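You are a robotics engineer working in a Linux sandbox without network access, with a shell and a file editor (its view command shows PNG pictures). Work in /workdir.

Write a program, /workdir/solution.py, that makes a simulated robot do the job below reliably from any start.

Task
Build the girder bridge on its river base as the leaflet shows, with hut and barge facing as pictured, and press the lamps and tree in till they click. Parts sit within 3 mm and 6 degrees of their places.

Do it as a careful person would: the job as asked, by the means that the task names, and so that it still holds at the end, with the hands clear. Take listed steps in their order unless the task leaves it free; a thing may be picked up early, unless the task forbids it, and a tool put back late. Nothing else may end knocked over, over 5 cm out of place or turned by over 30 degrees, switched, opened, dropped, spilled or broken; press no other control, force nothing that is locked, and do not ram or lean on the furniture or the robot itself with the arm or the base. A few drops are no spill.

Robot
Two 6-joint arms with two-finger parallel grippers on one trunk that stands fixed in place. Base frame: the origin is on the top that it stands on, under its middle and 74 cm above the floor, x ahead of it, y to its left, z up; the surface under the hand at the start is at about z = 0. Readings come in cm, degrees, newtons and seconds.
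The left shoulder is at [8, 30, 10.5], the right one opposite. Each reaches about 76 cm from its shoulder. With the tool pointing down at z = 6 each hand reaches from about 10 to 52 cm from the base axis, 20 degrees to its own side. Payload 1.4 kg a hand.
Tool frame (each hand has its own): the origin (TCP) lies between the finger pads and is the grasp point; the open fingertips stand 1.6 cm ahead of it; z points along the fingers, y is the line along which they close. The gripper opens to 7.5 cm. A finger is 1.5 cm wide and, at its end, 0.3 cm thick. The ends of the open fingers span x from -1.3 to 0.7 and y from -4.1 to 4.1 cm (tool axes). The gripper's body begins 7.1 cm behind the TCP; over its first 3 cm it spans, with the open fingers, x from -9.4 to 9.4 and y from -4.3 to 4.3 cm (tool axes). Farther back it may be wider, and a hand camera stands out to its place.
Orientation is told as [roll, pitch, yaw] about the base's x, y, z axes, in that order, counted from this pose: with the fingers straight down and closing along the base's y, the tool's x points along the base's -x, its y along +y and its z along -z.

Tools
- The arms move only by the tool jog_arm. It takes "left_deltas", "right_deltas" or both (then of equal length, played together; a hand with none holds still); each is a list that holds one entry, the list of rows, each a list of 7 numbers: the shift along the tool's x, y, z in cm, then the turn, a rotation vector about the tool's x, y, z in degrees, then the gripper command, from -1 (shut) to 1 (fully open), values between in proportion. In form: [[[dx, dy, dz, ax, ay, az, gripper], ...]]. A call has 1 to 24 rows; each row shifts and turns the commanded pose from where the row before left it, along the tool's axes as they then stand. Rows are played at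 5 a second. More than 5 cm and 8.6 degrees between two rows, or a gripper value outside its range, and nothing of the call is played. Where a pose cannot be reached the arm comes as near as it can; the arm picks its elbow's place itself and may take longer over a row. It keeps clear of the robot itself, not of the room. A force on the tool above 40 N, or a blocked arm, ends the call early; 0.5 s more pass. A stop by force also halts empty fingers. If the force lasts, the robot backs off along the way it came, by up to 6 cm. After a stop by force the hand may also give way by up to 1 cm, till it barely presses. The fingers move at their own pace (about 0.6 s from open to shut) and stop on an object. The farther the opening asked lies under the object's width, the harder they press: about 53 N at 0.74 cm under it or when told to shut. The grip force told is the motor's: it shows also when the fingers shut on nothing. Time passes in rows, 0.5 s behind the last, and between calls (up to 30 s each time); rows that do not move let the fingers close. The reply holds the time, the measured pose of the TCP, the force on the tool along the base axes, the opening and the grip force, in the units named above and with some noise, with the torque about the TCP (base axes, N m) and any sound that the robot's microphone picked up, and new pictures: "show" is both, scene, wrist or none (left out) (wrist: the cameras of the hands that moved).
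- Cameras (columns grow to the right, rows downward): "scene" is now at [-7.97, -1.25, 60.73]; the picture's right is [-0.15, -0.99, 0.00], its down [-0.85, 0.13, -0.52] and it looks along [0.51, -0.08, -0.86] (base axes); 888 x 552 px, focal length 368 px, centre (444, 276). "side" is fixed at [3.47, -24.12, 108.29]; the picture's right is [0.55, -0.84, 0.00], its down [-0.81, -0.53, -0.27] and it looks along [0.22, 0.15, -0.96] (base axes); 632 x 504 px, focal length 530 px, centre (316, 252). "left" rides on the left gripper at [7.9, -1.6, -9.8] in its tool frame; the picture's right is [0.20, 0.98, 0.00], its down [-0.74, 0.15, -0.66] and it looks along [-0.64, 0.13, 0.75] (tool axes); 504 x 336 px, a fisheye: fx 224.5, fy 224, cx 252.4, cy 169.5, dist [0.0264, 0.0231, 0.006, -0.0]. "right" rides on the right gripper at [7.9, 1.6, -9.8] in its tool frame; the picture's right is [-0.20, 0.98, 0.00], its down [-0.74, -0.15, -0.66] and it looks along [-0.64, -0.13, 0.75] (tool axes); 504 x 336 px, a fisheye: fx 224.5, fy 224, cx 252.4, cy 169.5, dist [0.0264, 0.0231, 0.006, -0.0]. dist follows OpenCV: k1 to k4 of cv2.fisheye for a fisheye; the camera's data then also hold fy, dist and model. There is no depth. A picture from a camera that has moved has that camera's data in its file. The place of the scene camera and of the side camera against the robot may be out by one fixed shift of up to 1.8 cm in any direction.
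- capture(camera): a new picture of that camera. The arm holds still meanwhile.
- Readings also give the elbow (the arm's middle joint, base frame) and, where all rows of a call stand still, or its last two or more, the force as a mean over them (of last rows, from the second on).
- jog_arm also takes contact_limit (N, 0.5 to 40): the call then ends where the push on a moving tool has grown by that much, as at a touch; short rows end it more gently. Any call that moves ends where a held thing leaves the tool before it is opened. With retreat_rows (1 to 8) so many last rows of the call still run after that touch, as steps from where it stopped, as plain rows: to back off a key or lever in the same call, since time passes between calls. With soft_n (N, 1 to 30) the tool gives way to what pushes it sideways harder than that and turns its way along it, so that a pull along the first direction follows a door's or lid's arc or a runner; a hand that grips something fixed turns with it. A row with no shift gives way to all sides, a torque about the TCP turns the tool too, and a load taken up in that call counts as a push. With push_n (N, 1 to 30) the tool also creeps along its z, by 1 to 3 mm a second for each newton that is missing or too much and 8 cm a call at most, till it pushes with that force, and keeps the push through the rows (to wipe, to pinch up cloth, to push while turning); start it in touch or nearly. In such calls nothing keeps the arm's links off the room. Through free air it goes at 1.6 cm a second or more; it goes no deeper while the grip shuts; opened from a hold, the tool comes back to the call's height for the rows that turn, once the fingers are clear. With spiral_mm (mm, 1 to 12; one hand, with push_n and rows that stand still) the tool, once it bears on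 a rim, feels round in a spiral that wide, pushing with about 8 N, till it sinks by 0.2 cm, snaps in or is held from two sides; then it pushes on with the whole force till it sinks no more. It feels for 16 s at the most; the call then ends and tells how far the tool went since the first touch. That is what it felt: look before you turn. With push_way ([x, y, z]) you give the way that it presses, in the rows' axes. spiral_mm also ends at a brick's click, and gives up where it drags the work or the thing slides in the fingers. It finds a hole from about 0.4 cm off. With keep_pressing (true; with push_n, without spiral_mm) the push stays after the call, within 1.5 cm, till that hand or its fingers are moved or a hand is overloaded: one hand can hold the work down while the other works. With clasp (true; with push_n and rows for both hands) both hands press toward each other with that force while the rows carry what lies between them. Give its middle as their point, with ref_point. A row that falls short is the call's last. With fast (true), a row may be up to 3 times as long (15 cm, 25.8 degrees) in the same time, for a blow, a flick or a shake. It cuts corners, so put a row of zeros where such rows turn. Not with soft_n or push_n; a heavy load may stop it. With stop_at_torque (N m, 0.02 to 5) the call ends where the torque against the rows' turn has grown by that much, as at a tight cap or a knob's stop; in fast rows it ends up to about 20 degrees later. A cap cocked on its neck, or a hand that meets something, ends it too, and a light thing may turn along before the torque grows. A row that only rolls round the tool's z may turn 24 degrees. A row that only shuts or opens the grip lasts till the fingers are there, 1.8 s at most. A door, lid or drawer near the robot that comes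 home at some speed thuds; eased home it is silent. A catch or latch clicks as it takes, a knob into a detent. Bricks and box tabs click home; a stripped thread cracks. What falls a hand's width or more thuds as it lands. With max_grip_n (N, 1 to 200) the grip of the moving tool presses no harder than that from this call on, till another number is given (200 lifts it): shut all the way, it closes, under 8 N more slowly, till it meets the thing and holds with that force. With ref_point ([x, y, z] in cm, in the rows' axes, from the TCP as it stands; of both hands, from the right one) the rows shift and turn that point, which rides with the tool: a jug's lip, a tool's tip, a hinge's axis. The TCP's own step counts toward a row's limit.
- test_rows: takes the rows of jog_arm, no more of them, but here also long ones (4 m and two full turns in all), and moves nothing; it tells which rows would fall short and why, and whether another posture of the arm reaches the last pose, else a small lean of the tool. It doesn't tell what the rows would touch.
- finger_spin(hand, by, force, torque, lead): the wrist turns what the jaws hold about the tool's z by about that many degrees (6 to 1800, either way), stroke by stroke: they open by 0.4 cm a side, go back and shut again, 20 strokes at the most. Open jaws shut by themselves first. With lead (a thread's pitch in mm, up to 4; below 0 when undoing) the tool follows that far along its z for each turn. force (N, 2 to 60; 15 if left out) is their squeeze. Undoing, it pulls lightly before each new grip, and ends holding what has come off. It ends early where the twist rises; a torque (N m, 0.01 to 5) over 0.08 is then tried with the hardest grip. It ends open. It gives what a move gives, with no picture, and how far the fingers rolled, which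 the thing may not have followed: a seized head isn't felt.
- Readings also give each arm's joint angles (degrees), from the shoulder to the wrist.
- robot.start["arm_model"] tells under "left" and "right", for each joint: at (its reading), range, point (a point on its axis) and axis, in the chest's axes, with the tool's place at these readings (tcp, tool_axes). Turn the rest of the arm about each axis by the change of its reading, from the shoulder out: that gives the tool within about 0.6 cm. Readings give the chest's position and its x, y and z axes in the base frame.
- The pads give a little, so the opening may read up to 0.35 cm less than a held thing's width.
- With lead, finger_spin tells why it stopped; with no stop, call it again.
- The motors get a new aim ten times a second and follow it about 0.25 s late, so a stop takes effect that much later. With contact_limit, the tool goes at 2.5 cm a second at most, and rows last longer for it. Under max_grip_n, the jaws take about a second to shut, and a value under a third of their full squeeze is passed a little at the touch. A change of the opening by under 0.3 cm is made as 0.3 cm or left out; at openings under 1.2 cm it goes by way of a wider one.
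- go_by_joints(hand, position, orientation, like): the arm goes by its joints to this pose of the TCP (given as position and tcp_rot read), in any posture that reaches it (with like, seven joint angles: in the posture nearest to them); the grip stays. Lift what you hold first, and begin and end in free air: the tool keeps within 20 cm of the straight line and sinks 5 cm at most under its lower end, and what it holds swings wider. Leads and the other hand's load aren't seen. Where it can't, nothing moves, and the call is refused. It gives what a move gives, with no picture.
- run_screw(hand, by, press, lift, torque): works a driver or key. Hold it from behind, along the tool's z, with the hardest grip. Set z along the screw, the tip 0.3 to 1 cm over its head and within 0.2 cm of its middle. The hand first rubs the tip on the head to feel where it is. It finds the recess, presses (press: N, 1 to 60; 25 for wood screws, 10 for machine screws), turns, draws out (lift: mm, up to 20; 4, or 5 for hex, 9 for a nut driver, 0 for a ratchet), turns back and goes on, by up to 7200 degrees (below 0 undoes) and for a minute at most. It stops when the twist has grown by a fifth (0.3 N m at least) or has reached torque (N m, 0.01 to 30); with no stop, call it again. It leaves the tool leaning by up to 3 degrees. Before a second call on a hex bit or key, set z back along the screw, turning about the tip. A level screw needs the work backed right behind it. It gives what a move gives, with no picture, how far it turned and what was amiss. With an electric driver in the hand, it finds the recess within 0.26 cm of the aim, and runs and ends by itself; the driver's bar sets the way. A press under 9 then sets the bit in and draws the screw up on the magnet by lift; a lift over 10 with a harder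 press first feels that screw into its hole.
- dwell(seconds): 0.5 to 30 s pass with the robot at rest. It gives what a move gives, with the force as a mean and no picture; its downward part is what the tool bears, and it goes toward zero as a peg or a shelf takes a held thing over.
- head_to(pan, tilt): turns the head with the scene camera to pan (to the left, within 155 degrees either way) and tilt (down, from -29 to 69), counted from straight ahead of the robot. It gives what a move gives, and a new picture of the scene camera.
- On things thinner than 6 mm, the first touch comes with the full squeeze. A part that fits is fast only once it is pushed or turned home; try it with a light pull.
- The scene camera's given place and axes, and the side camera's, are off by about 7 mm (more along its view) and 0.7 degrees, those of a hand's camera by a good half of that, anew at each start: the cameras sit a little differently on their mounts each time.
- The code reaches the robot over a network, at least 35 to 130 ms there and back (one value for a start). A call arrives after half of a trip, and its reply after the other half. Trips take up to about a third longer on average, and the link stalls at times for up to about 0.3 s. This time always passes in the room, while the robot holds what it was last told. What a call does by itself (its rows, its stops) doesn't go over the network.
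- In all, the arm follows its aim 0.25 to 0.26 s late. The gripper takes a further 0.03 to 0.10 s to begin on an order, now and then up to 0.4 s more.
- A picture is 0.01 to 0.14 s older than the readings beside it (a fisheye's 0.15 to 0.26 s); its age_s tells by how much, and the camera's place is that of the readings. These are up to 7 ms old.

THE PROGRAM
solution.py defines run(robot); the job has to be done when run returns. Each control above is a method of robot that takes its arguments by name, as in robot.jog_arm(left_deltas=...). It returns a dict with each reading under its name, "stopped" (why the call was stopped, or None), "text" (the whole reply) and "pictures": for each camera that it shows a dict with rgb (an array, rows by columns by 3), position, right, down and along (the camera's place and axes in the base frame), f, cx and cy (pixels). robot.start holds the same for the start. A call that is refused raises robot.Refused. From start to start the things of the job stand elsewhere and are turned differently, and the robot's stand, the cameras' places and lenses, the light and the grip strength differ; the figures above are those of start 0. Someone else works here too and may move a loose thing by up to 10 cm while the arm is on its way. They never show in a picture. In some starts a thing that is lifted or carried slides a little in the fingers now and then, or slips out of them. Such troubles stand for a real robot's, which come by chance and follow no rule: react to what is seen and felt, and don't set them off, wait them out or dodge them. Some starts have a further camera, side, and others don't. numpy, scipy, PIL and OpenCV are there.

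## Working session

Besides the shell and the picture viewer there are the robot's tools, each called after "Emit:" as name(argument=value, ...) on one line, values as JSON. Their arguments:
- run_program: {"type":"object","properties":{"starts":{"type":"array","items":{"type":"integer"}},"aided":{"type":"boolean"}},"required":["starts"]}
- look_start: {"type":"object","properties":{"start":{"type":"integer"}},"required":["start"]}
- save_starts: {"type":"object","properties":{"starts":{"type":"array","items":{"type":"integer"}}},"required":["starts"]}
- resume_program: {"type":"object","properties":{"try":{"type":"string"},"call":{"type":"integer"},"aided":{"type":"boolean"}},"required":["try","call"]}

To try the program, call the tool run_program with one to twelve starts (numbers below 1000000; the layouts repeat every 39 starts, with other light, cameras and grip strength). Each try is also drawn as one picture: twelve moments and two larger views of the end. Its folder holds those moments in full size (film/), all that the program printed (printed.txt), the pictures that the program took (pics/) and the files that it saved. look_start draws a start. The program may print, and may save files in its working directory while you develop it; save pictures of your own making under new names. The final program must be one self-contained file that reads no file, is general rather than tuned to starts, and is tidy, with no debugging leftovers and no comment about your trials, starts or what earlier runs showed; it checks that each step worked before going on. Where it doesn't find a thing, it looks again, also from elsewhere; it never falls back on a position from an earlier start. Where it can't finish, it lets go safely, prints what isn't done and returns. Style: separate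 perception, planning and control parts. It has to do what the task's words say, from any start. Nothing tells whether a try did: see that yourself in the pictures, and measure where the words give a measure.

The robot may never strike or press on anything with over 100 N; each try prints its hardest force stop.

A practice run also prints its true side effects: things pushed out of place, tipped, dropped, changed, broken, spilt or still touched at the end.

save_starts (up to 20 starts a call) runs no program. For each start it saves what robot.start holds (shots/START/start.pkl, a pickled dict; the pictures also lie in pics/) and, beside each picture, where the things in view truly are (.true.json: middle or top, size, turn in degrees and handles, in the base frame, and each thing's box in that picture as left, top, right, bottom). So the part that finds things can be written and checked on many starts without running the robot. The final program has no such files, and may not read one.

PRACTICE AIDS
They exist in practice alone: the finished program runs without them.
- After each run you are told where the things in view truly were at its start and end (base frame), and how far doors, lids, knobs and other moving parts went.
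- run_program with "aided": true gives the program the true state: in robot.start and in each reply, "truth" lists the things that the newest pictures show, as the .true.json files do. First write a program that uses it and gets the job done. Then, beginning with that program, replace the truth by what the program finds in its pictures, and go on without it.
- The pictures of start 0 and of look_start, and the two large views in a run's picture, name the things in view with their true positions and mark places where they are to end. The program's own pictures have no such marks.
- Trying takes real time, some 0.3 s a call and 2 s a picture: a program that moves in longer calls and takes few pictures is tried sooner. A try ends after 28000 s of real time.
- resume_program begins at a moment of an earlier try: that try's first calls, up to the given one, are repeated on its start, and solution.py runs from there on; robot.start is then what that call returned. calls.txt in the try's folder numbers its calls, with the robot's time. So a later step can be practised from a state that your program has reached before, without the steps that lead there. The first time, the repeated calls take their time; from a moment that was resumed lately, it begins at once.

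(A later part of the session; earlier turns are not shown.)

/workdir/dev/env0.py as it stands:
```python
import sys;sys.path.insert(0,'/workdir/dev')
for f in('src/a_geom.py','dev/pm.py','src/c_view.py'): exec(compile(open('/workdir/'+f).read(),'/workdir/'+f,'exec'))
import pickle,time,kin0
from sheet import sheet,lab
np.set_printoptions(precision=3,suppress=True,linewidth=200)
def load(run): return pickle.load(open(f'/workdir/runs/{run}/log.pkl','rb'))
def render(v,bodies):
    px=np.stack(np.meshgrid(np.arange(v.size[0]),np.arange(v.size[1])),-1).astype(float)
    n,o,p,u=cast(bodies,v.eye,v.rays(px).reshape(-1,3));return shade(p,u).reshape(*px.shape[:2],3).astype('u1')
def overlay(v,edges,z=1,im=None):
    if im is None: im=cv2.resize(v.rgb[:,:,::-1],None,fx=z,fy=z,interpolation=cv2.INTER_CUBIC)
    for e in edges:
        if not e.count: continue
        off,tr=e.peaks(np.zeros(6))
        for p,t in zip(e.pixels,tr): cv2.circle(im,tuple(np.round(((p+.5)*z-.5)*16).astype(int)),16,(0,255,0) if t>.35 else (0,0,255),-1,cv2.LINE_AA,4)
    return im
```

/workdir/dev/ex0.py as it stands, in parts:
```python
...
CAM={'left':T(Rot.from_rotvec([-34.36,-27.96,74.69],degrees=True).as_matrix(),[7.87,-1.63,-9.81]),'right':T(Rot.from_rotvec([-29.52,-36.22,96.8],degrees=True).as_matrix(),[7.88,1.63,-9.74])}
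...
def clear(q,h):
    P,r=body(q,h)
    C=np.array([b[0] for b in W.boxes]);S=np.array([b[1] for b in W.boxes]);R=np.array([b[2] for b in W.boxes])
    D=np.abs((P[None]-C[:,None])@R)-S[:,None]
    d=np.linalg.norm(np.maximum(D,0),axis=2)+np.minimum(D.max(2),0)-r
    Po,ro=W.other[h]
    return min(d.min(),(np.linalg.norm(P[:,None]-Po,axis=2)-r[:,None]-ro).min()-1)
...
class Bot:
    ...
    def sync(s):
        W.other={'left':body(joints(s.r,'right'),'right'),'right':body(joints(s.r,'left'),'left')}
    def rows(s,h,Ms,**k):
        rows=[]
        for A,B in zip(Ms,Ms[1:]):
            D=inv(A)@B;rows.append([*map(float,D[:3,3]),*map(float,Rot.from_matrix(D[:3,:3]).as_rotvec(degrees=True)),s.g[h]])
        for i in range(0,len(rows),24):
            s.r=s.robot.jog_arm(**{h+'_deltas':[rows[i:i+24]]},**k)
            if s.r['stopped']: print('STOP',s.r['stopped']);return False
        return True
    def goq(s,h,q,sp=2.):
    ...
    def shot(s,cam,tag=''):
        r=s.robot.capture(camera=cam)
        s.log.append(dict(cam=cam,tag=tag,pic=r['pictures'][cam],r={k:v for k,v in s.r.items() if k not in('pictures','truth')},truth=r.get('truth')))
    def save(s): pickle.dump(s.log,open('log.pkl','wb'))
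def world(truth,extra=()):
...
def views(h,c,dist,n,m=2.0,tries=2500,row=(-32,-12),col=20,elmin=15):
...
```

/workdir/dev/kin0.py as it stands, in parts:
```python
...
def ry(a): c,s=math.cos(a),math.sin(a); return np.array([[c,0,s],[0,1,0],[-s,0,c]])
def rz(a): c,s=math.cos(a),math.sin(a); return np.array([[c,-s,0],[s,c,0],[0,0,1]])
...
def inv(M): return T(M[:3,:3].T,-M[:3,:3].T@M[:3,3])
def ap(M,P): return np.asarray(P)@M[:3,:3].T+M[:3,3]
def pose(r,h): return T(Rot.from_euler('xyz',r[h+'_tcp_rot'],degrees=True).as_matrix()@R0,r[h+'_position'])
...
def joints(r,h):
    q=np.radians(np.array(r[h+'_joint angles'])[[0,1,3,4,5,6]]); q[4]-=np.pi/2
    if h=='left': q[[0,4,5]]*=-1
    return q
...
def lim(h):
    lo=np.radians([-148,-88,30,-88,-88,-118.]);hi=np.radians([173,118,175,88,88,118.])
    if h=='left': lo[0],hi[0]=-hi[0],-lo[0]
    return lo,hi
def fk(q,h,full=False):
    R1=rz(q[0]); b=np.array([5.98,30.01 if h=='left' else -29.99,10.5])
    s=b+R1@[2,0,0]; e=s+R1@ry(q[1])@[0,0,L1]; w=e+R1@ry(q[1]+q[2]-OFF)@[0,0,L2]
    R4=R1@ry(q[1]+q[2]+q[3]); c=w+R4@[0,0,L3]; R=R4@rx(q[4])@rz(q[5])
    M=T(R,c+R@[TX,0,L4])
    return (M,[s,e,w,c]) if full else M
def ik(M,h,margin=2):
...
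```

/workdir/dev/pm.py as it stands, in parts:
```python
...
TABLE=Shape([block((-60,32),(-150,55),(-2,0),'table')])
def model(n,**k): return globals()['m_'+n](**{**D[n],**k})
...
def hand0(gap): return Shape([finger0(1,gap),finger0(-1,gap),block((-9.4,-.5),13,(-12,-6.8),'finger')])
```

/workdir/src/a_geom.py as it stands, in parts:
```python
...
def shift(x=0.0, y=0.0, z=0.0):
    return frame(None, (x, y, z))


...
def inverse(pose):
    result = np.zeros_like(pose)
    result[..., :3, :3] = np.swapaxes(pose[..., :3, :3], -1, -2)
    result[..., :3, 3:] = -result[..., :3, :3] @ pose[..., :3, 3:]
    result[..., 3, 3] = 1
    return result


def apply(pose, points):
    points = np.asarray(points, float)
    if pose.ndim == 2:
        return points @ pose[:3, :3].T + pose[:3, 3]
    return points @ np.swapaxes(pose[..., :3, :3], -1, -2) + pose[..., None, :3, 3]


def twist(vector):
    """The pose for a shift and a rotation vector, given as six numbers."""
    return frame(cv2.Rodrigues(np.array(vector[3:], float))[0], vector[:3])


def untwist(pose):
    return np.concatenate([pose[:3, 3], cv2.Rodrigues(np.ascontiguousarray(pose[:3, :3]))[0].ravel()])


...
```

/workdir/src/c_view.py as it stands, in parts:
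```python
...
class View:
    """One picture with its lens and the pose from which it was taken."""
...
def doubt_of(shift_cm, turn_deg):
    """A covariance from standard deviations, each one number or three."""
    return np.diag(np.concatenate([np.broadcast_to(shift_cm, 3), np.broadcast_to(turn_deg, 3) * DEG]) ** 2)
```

View /workdir/v/a.png

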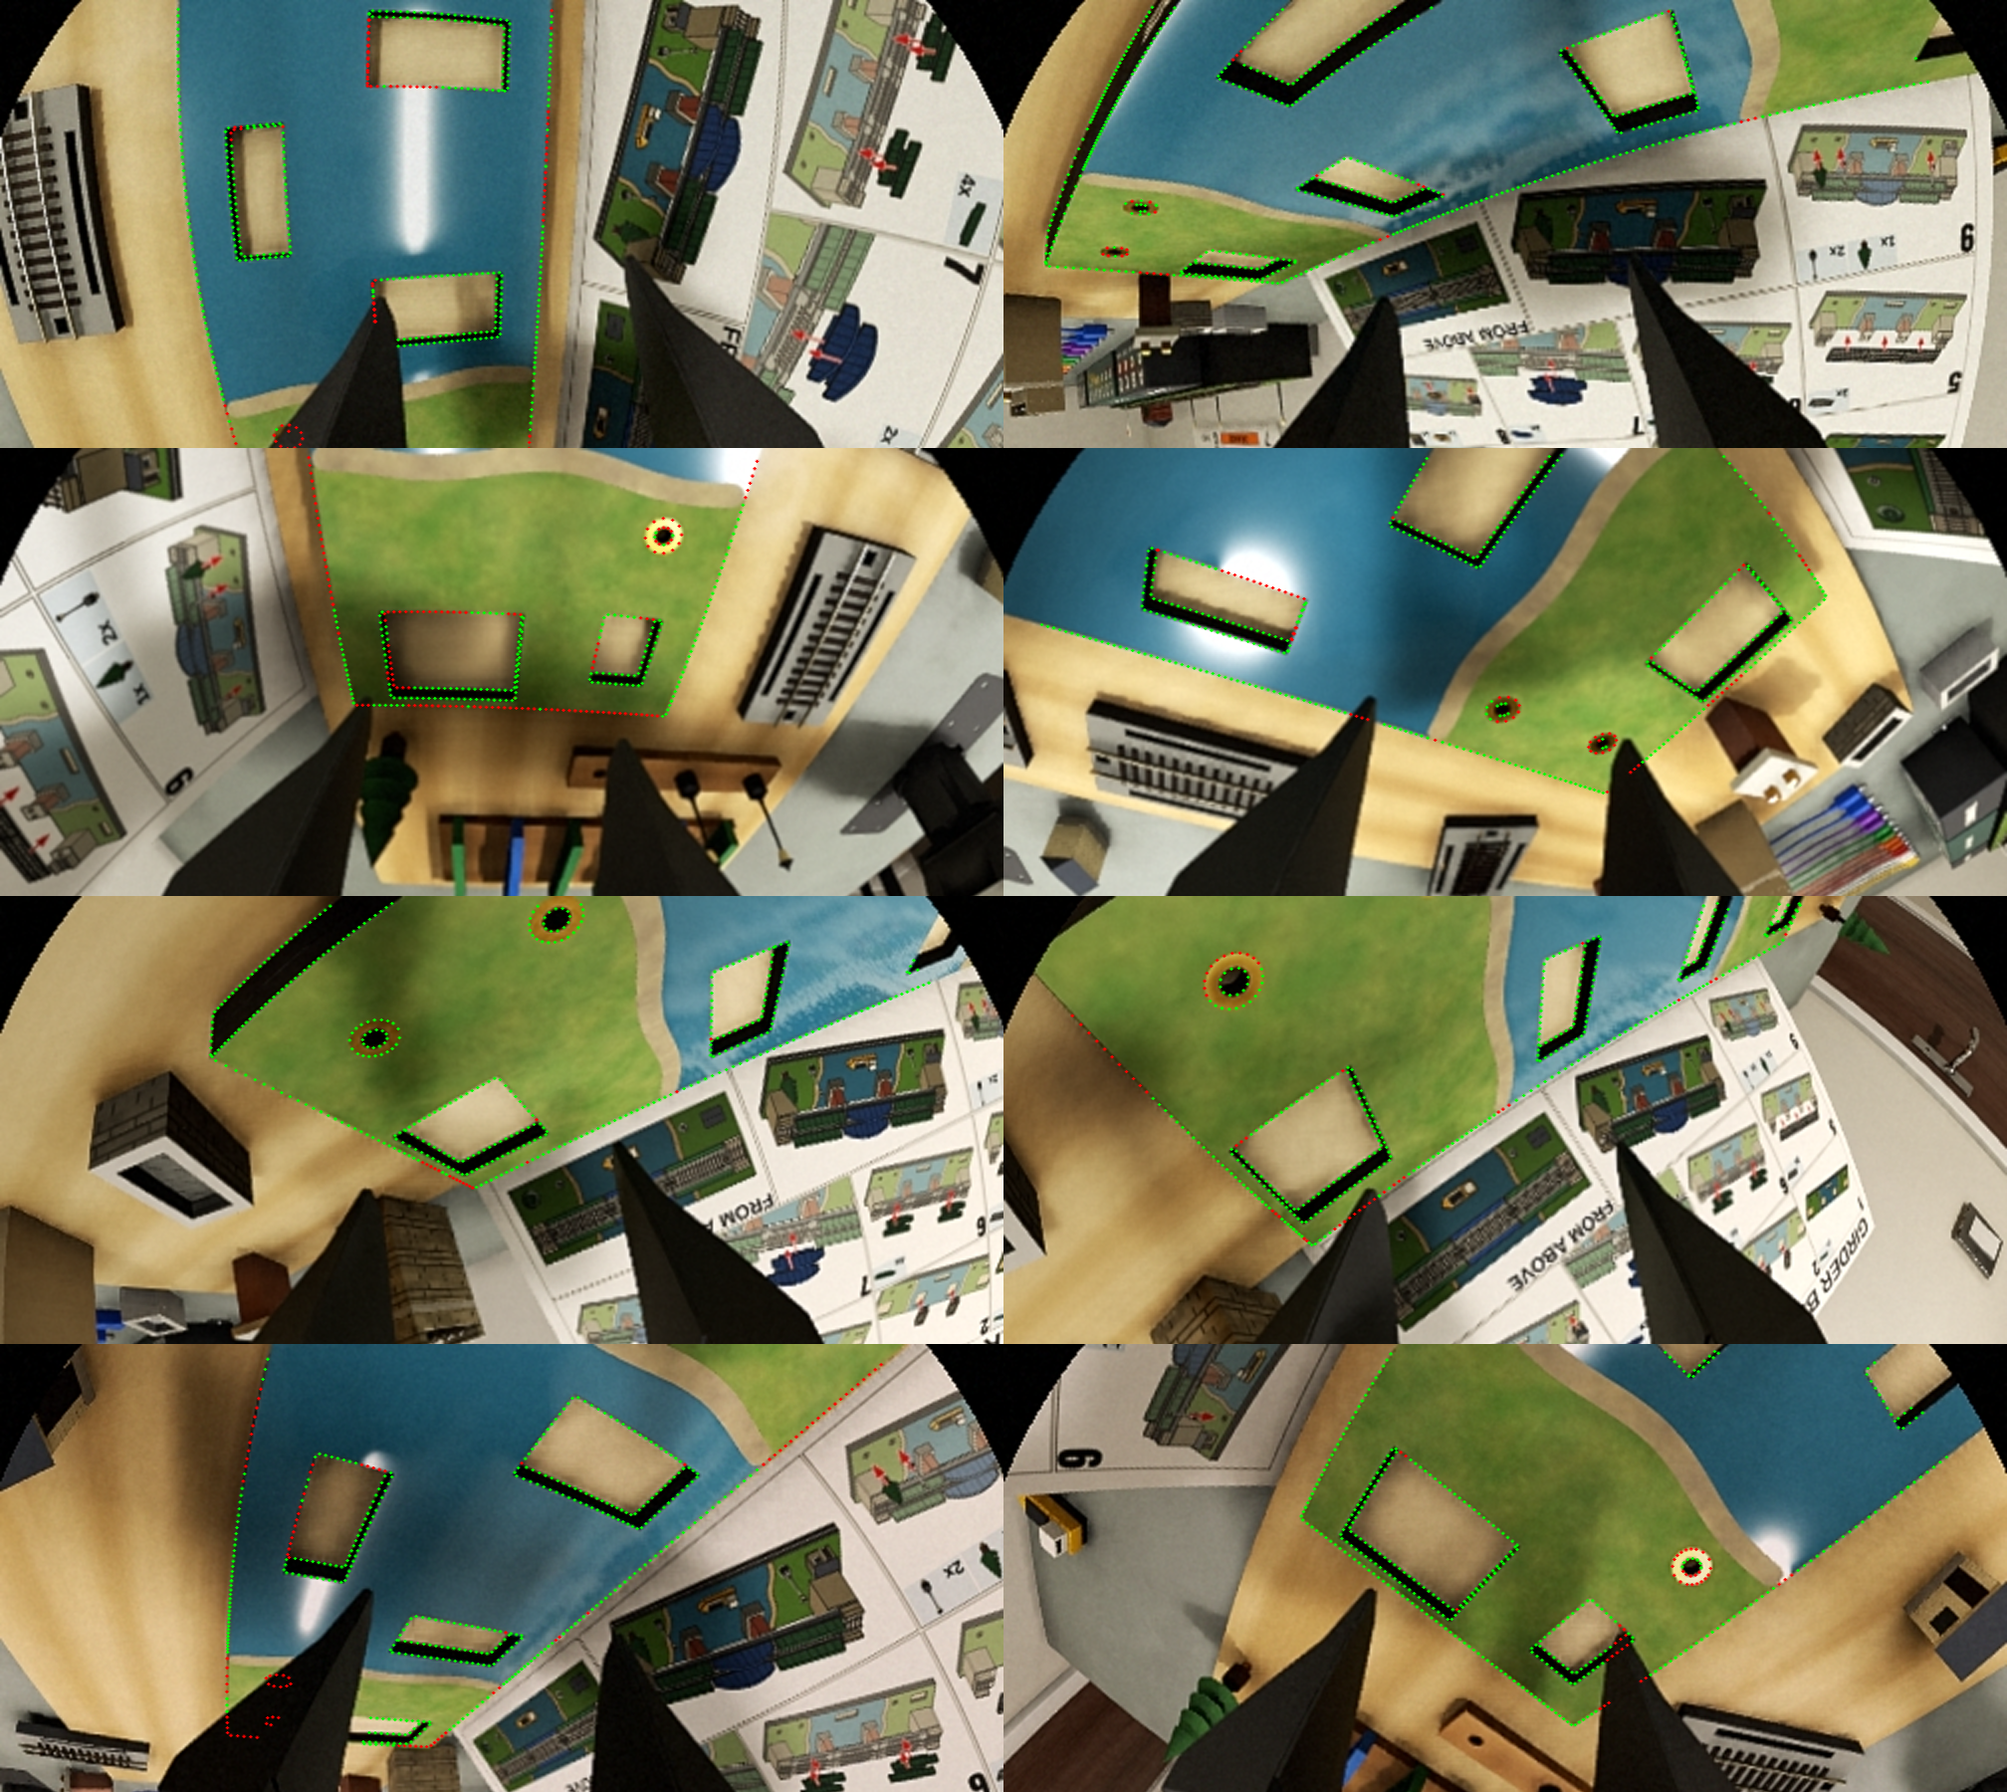

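```bash
cd /workdir/dev; python3 - <<'E'
s=open('pm.py').read()
import re
s=re.sub(r"D=dict\(base=dict\(.*\)\)\n","D=dict(base=dict(top=2.65,L=40,W=15,ax=2.8,ay=17.3,al=5.68,aw=4.48,fy=5.5,fl=5.68,fw=3.08,hx=-4.5,hy=16.5,hl=3.48,hw=2.48,bx=-4.5,bl=5.28,bw=2.28,dep=.72,hdep=.72,bdep=.72,lx=-4.8,ly=11.2,tx=-4.5,ty=-16.8,rr=.7,hr=.35,bz=.9,ch=.0))\n",s)
open('pm.py','w').write(s)
E
cat > t3.py <<'E'
from ba import *
from scipy.optimize import least_squares
B=model('base');BO=model('board')
data={}
for run,ky in(('004_start1',5),('004_start5',25)):
    L=load(run);K=shift(42.2,ky,0);data[run]=[]
    for i,e in enumerate(L):
        h=e['cam']
        if h not in HANDS: continue
        v=View(e['pic']);tp=kin0.pose(e['r'],h)
        if np.linalg.norm(v.eye-K[:3,3])>38: continue
        oth=[(TABLE,K@shift(z=-1.5)),(BO,K@shift(z=-1.5)),(hand0(7.5),tp)]
        f=max((Fit(B,K,doubt_of(.7,3),[(v,oth)],(5,3,1.7,1,1,1)) for k in range(2)),key=lambda f:f.quality)
        if f.quality>.42 and f.support>250:
            data[run].append(dict(i=i,h=h,CK=inverse(v.pose)@f.pose,info=f.information,q=kin0.joints(e['r'],h),tp=tp,cp=v.pose,K=K,F=e['r'][h+'_ft_force'],M=e['r'][h+'_moment'],qprev=kin0.joints(L[i-1]['r'],h)))
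    print(run,[sum(d['h']==h for d in data[run]) for h in HANDS])
    for h in HANDS:
        X=np.array([untwist(inverse(d['tp'])@d['cp']) for d in data[run] if d['h']==h]);print(h,X.mean(0)*[1,1,1,57.2958,57.2958,57.2958],X.std(0)*[1,1,1,57,57,57])
        X=np.array([untwist(inverse(d['tp'])@kin0.fk(d['q'],h)) for d in data[run] if d['h']==h]);print(h,X.mean(0)*[1,1,1,57,57,57],X.std(0)*[1,1,1,57,57,57])
pickle.dump(data,open('cal.pkl','wb'))
E
python3 t3.py
cat > t4.py <<'E'
from ba import *
from scipy.optimize import least_squares
data=pickle.load(open('cal.pkl','rb'))
def grav(q,h):
    M,(s,e,w,c)=kin0.fk(q,h,True);R1=kin0.rz(q[0]);R4=R1@kin0.ry(q[1:4].sum())
    ms=[((s+e)/2,1.2),((e+w)/2,1.),(w*.7+c*.3,.45),(c,.4),(apply(M,[-4,0,-10]),.8)]
    ax=[(s,R1[:,1],0),(e,R1[:,1],1),(w,R1[:,1],2),(c,R4[:,0],3),(c,M[:3,2],4)]
    return np.array([0]+[sum(np.cross(p-o,[0,0,-m*.098])@a for p,m in ms[k:]) for o,a,k in ax])
for terms in (['off','cam'],['off','cam','sag'],['off','cam','sag','base'],['off','cam','sag','gain'],['off','cam','sag','play'],['off','cam','sag','dir'],['off','cam','sag','base','gain','play']):
  print(terms)
  for run,Ds in data.items():
    for h in HANDS:
        Dh=[d for d in Ds if d['h']==h];X=twist(np.mean([untwist(inverse(d['tp'])@d['cp']) for d in Dh],0))
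        for d in Dh: d['qc']=kin0.ik(d['cp']@inverse(X),h,-5);d['g']=grav(d['qc'],h);d['W']=np.linalg.cholesky(np.linalg.inv(np.linalg.inv(d['info'])*2+doubt_of(.05,.15))).T
        def res(x,raw=False):
            p={t:np.zeros(6) for t in('off','cam','sag','base','gain','play','dir')};p.update(zip(terms,x[3:].reshape(-1,6)));r=[]
            for d in Dh:
                q=d['qc'];q=q+DEG*(p['off']+p['sag']*d['g']+p['gain']*q+p['play']*np.tanh(d['g']/.1)+p['dir']*np.sign(q-d['qprev']))
                C=twist(p['base']*[1,1,1,DEG,DEG,DEG])@kin0.fk(q,h)@twist(p['cam']*[1,1,1,DEG,DEG,DEG])@X
                Kk=d['K']@shift(*x[:3])
                r.append(untwist(X@inverse(C)@Kk@inverse(d['CK'])@inverse(X))/[1,1,1,DEG,DEG,DEG] if raw else d['W']@untwist(inverse(Kk)@C@d['CK']))
            return np.array(r) if raw else np.concatenate(r+[x/2])
        s=least_squares(res,np.zeros(3+6*len(terms)),loss='soft_l1',f_scale=2)
        print(' ',run,h,len(Dh),'cost %.0f'%s.cost,'rms',1.48*np.median(np.abs(res(s.x,True)),0),'kit',s.x[:3])
        if len(terms) in(3,6): print('     ',*[f'{t} {np.round(a,2)}' for t,a in zip(terms,s.x[3:].reshape(-1,6))])
E
python3 t4.py
```

```text
004_start1 [21, 18]
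left [  7.846  -1.632  -9.794 -34.336 -27.938  74.658] [0.031 0.04  0.029 0.059 0.067 0.054]
left [ 0.013 -0.005  0.009  0.01  -0.018  0.007] [0.032 0.025 0.019 0.045 0.054 0.052]
right [  7.885   1.641  -9.75  -29.54  -36.219  96.805] [0.025 0.038 0.027 0.089 0.07  0.04 ]
right [-0.006  0.006 -0.001  0.015 -0.003 -0.012] [0.029 0.024 0.015 0.037 0.029 0.051]
004_start5 [19, 15]
left [  7.859  -1.641  -9.799 -34.365 -27.947  74.71 ] [0.057 0.035 0.031 0.089 0.088 0.075]
left [-0.006  0.004 -0.01  -0.005 -0.012  0.011] [0.022 0.03  0.031 0.048 0.046 0.042]
right [  7.877   1.632  -9.772 -29.507 -36.237  96.808] [0.046 0.055 0.03  0.066 0.064 0.046]
right [0.003 0.006 0.004 0.017 0.011 0.003] [0.033 0.032 0.035 0.057 0.047 0.039]
['off', 'cam']
  004_start1 left 21 cost 487 rms [0.198 0.21  0.219 0.578 0.624 0.614] kit [-0.534 -0.182  0.457]
  004_start1 right 18 cost 102 rms [0.07  0.057 0.122 0.43  0.304 0.337] kit [0.177 0.002 0.486]
  004_start5 left 19 cost 105 rms [0.104 0.076 0.13  0.256 0.233 0.31 ] kit [ 0.291  0.03  -0.153]
  004_start5 right 15 cost 180 rms [0.195 0.143 0.164 0.262 0.299 0.66 ] kit [-0.46   0.805 -0.29 ]
['off', 'cam', 'sag']
  004_start1 left 21 cost 423 rms [0.222 0.202 0.328 0.449 0.489 0.687] kit [-0.718 -0.061  0.352]
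      off [-0.67 -1.15 -2.08  1.32 -0.56  1.92] cam [-0.42  0.26  0.03 -0.41 -0.69  1.89] sag [0.   0.11 0.35 0.26 0.3  2.38]
  004_start1 right 18 cost 82 rms [0.085 0.049 0.099 0.191 0.3   0.281] kit [ 0.065 -0.142  0.779]
      off [ 0.27 -1.11 -0.48 -0.01  1.29  1.42] cam [-0.1   0.04 -0.21  0.47 -0.23  1.42] sag [-0.    0.06 -0.01  0.33  0.38 -0.17]
  004_start5 left 19 cost 57 rms [0.069 0.062 0.114 0.279 0.25  0.186] kit [ 0.167 -0.003  0.12 ]
      off [-0.3  -1.44  0.4  -1.17 -1.26 -1.33] cam [-0.32  0.29 -0.16  0.11 -0.15 -1.35] sag [-0.    0.13 -0.03  0.46  0.43  0.61]
  004_start5 right 15 cost 124 rms [0.099 0.097 0.131 0.236 0.207 0.464] kit [-0.634  0.481  0.627]
      off [-0.46 -1.63 -1.13  1.49 -2.01  1.26] cam [-0.36  0.36  0.04 -0.41 -0.3   1.22] sag [-0.    0.14  0.05  0.48  0.71  7.51]
['off', 'cam', 'sag', 'base']
  004_start1 left 21 cost 329 rms [0.171 0.158 0.259 0.476 0.345 0.373] kit [-0.314 -0.119  0.198]
  004_start1 right 18 cost 57 rms [0.052 0.048 0.086 0.164 0.206 0.207] kit [-0.003 -0.028  0.364]
  004_start5 left 19 cost 37 rms [0.055 0.076 0.06  0.207 0.139 0.12 ] kit [ 0.092 -0.016  0.082]
  004_start5 right 15 cost 83 rms [0.087 0.082 0.059 0.227 0.21  0.337] kit [-0.498  0.2    0.544]
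['off', 'cam', 'sag', 'gain']
  004_start1 left 21 cost 409 rms [0.241 0.157 0.252 0.497 0.532 0.608] kit [-0.559 -0.106  0.17 ]
  004_start1 right 18 cost 77 rms [0.076 0.04  0.08  0.197 0.264 0.156] kit [ 0.197 -0.018  0.568]
  004_start5 left 19 cost 55 rms [0.069 0.087 0.092 0.275 0.256 0.19 ] kit [0.103 0.011 0.193]
  004_start5 right 15 cost 102 rms [0.1   0.093 0.105 0.37  0.277 0.289] kit [-0.522  0.551 -0.082]
['off', 'cam', 'sag', 'play']
  004_start1 left 21 cost 409 rms [0.232 0.188 0.308 0.378 0.517 0.579] kit [-0.64  -0.034  0.287]
  004_start1 right 18 cost 81 rms [0.089 0.048 0.099 0.207 0.26  0.278] kit [ 0.059 -0.141  0.792]
  004_start5 left 19 cost 56 rms [0.064 0.062 0.106 0.277 0.23  0.184] kit [ 0.167 -0.009  0.116]
  004_start5 right 15 cost 116 rms [0.091 0.105 0.124 0.251 0.221 0.272] kit [-0.61   0.492  0.539]
['off', 'cam', 'sag', 'dir']
  004_start1 left 21 cost 305 rms [0.158 0.166 0.262 0.437 0.508 0.451] kit [-0.593 -0.027  0.364]
  004_start1 right 18 cost 65 rms [0.068 0.056 0.099 0.177 0.176 0.233] kit [ 0.089 -0.043  0.66 ]
  004_start5 left 19 cost 51 rms [0.053 0.085 0.087 0.281 0.213 0.157] kit [0.198 0.019 0.08 ]
  004_start5 right 15 cost 99 rms [0.113 0.119 0.124 0.159 0.223 0.439] kit [-0.487  0.56   0.036]
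['off', 'cam', 'sag', 'base', 'gain', 'play']
  004_start1 left 21 cost 307 rms [0.206 0.135 0.213 0.315 0.307 0.396] kit [-0.305 -0.102  0.164]
      off [-0.12 -0.05 -0.58  0.28  0.24  2.03] cam [-0.44  0.27  0.08 -0.33 -0.62  2.  ] sag [-0.    0.37  0.33  0.5   0.22  0.16] base [ 0.31  0.1  -0.16  0.19 -1.89 -0.25] gain [-0.06 -3.1  -0.47  0.12 -0.14  0.07] play [-0.   -0.05 -0.58  0.03  0.16  1.85]
  004_start1 right 18 cost 51 rms [0.046 0.048 0.058 0.126 0.147 0.196] kit [0.106 0.062 0.083]
      off [ 0.29  0.18  0.05 -2.44  0.89  1.47] cam [-0.1   0.03 -0.1   0.46 -0.29  1.48] sag [ 0.    0.11 -0.13  1.3  -0.61  0.01] base [-0.11 -0.06 -0.08  0.08 -0.97  0.21] gain [-0.31 -0.71  0.21  1.05 -0.7  -0.02] play [-0.    0.18  0.05 -0.02  0.06  0.05]
  004_start5 left 19 cost 36 rms [0.056 0.072 0.058 0.18  0.144 0.076] kit [ 0.077 -0.014  0.131]
      off [-0.19 -0.78  0.34 -0.76 -1.25 -1.36] cam [-0.32  0.29 -0.03  0.07 -0.19 -1.37] sag [ 0.    0.18 -0.08  0.35  0.98  0.01] base [-0.08  0.01 -0.13 -0.04 -0.99 -0.14] gain [ 0.07 -0.7  -0.1  -0.26 -0.18 -0.  ] play [ 0.    0.04  0.34  0.05 -0.01  0.02]
  004_start5 right 15 cost 63 rms [0.059 0.087 0.102 0.121 0.118 0.194] kit [-0.419  0.202  0.217]
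      off [-0.48 -0.35 -0.23 -1.81 -2.68  1.37] cam [-0.35  0.3   0.04 -0.39 -0.23  1.35] sag [-0.    0.12  0.15  1.96  4.47  0.  ] base [ 0.42 -0.2  -0.22 -0.37 -0.89 -0.28] gain [ 0.05 -0.58 -0.02  1.66  1.14 -0.07] play [ 0.   -0.35 -0.23 -0.25 -0.11  0.02]
```

```bash
cd /workdir; cat > dev/run2.py <<'E'
def run(robot):
    t0=time.time();print('wall',t0)
    b=Bot(robot);tr=robot.start['truth']
    g=np.array(min([t['centre'] for t in tr if 'girder' in t['name']]));g[2]=0
    world(tr,[(g+[0,0,4.5],[200,200,9])])
    P={'left':np.radians([75,-10,80,70,0,0]),'right':np.radians([-75,-10,80,70,0,0])}
    h='left' if g[1]>34 else 'right';o='right' if h=='left' else 'left'
    b.goq(o,P[o]);b.goq(h,P[h]);b.shot('scene');b.sync()
    c=g+[16.5,-35.2,2.6]
    V=[]
    for dy in(-10,0,10): V+=views(h,c+[0,dy,0],(20,28),7,elmin=35,tries=6000)
    def sees(q):
        p=ap(inv(fk(q,h)@CAM[h]),c);return abs(math.atan2(p[0],p[2]))<.75 and -.65<math.atan2(p[1],p[2])<-.05 and clear(q,h)>1.5 and np.all(q>lim(h)[0]+.05) and np.all(q<lim(h)[1]-.05)
    def span(q,j):
        out=[]
        for s in(-1,1):
            k=0
            while k<30 and sees(q+np.eye(6)[j]*s*(k+1)*.03): k+=1
            out.append(s*k*.03)
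        return out
    qs=max(V,key=lambda q:np.prod([np.diff(span(q,j))[0] for j in range(6)]))
    while V:
        q0=joints(b.r,h);i=min(range(len(V)),key=lambda i:np.abs(V[i]-q0).sum());q=V.pop(i)
        if b.goq(h,q):
            if len(V)%3==0: b.shot(h,'early')
            b.r=robot.dwell(seconds=.7);b.shot(h,'base')
    for j in range(6):
        a=np.linspace(*span(qs,j),6)
        for d in list(a)+list(a[-2:0:-1]):
            b.goq(h,qs+np.eye(6)[j]*d,1.5);b.r=robot.dwell(seconds=.5);b.shot(h,f'sweep{j}')
    b.goq(h,qs)
    for gr in(.5,0,-.5,-1): b.g[h]=gr;b.rows(h,[np.eye(4)]*3);b.shot(h,'grip')
    b.save()
    print('wall',time.time(),time.time()-t0);print(' \n'*900)
E
cat dev/kin0.py dev/ex0.py dev/run2.py > solution.py;  python3 dev/mock0.py 7 | tail -1; python3 dev/mock0.py 0 | tail -1
```

```text
left 13 rows 3.2 0.0 err [ 0. -0.  0.] [ 0.  0. -0.  0.  0. -0.] [-0.4, -1.1, -0.2]
right 12 rows 3.0 0.0 err [-0.  0.  0.] [ 0.  0. -0.  0. -0.  0.] [-0.9, -0.4, 0.0]
Traceback (most recent call last):
  File "/workdir/dev/mock0.py", line 22, in <module>
    m=M(int(sys.argv[1]));run(m);print(m.n,m.r['time_s'])
                          ~~~^^^
  File "/workdir/solution.py", line 152, in run
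    b.r=robot.dwell(seconds=.7);b.shot(h,'base')
        ^^^^^^^^^^^
AttributeError: 'M' object has no attribute 'dwell'
Traceback (most recent call last):
  File "/workdir/dev/mock0.py", line 22, in <module>
    m=M(int(sys.argv[1]));run(m);print(m.n,m.r['time_s'])
                          ~~~^^^
  File "/workdir/solution.py", line 152, in run
    b.r=robot.dwell(seconds=.7);b.shot(h,'base')
        ^^^^^^^^^^^
AttributeError: 'M' object has no attribute 'dwell'
```

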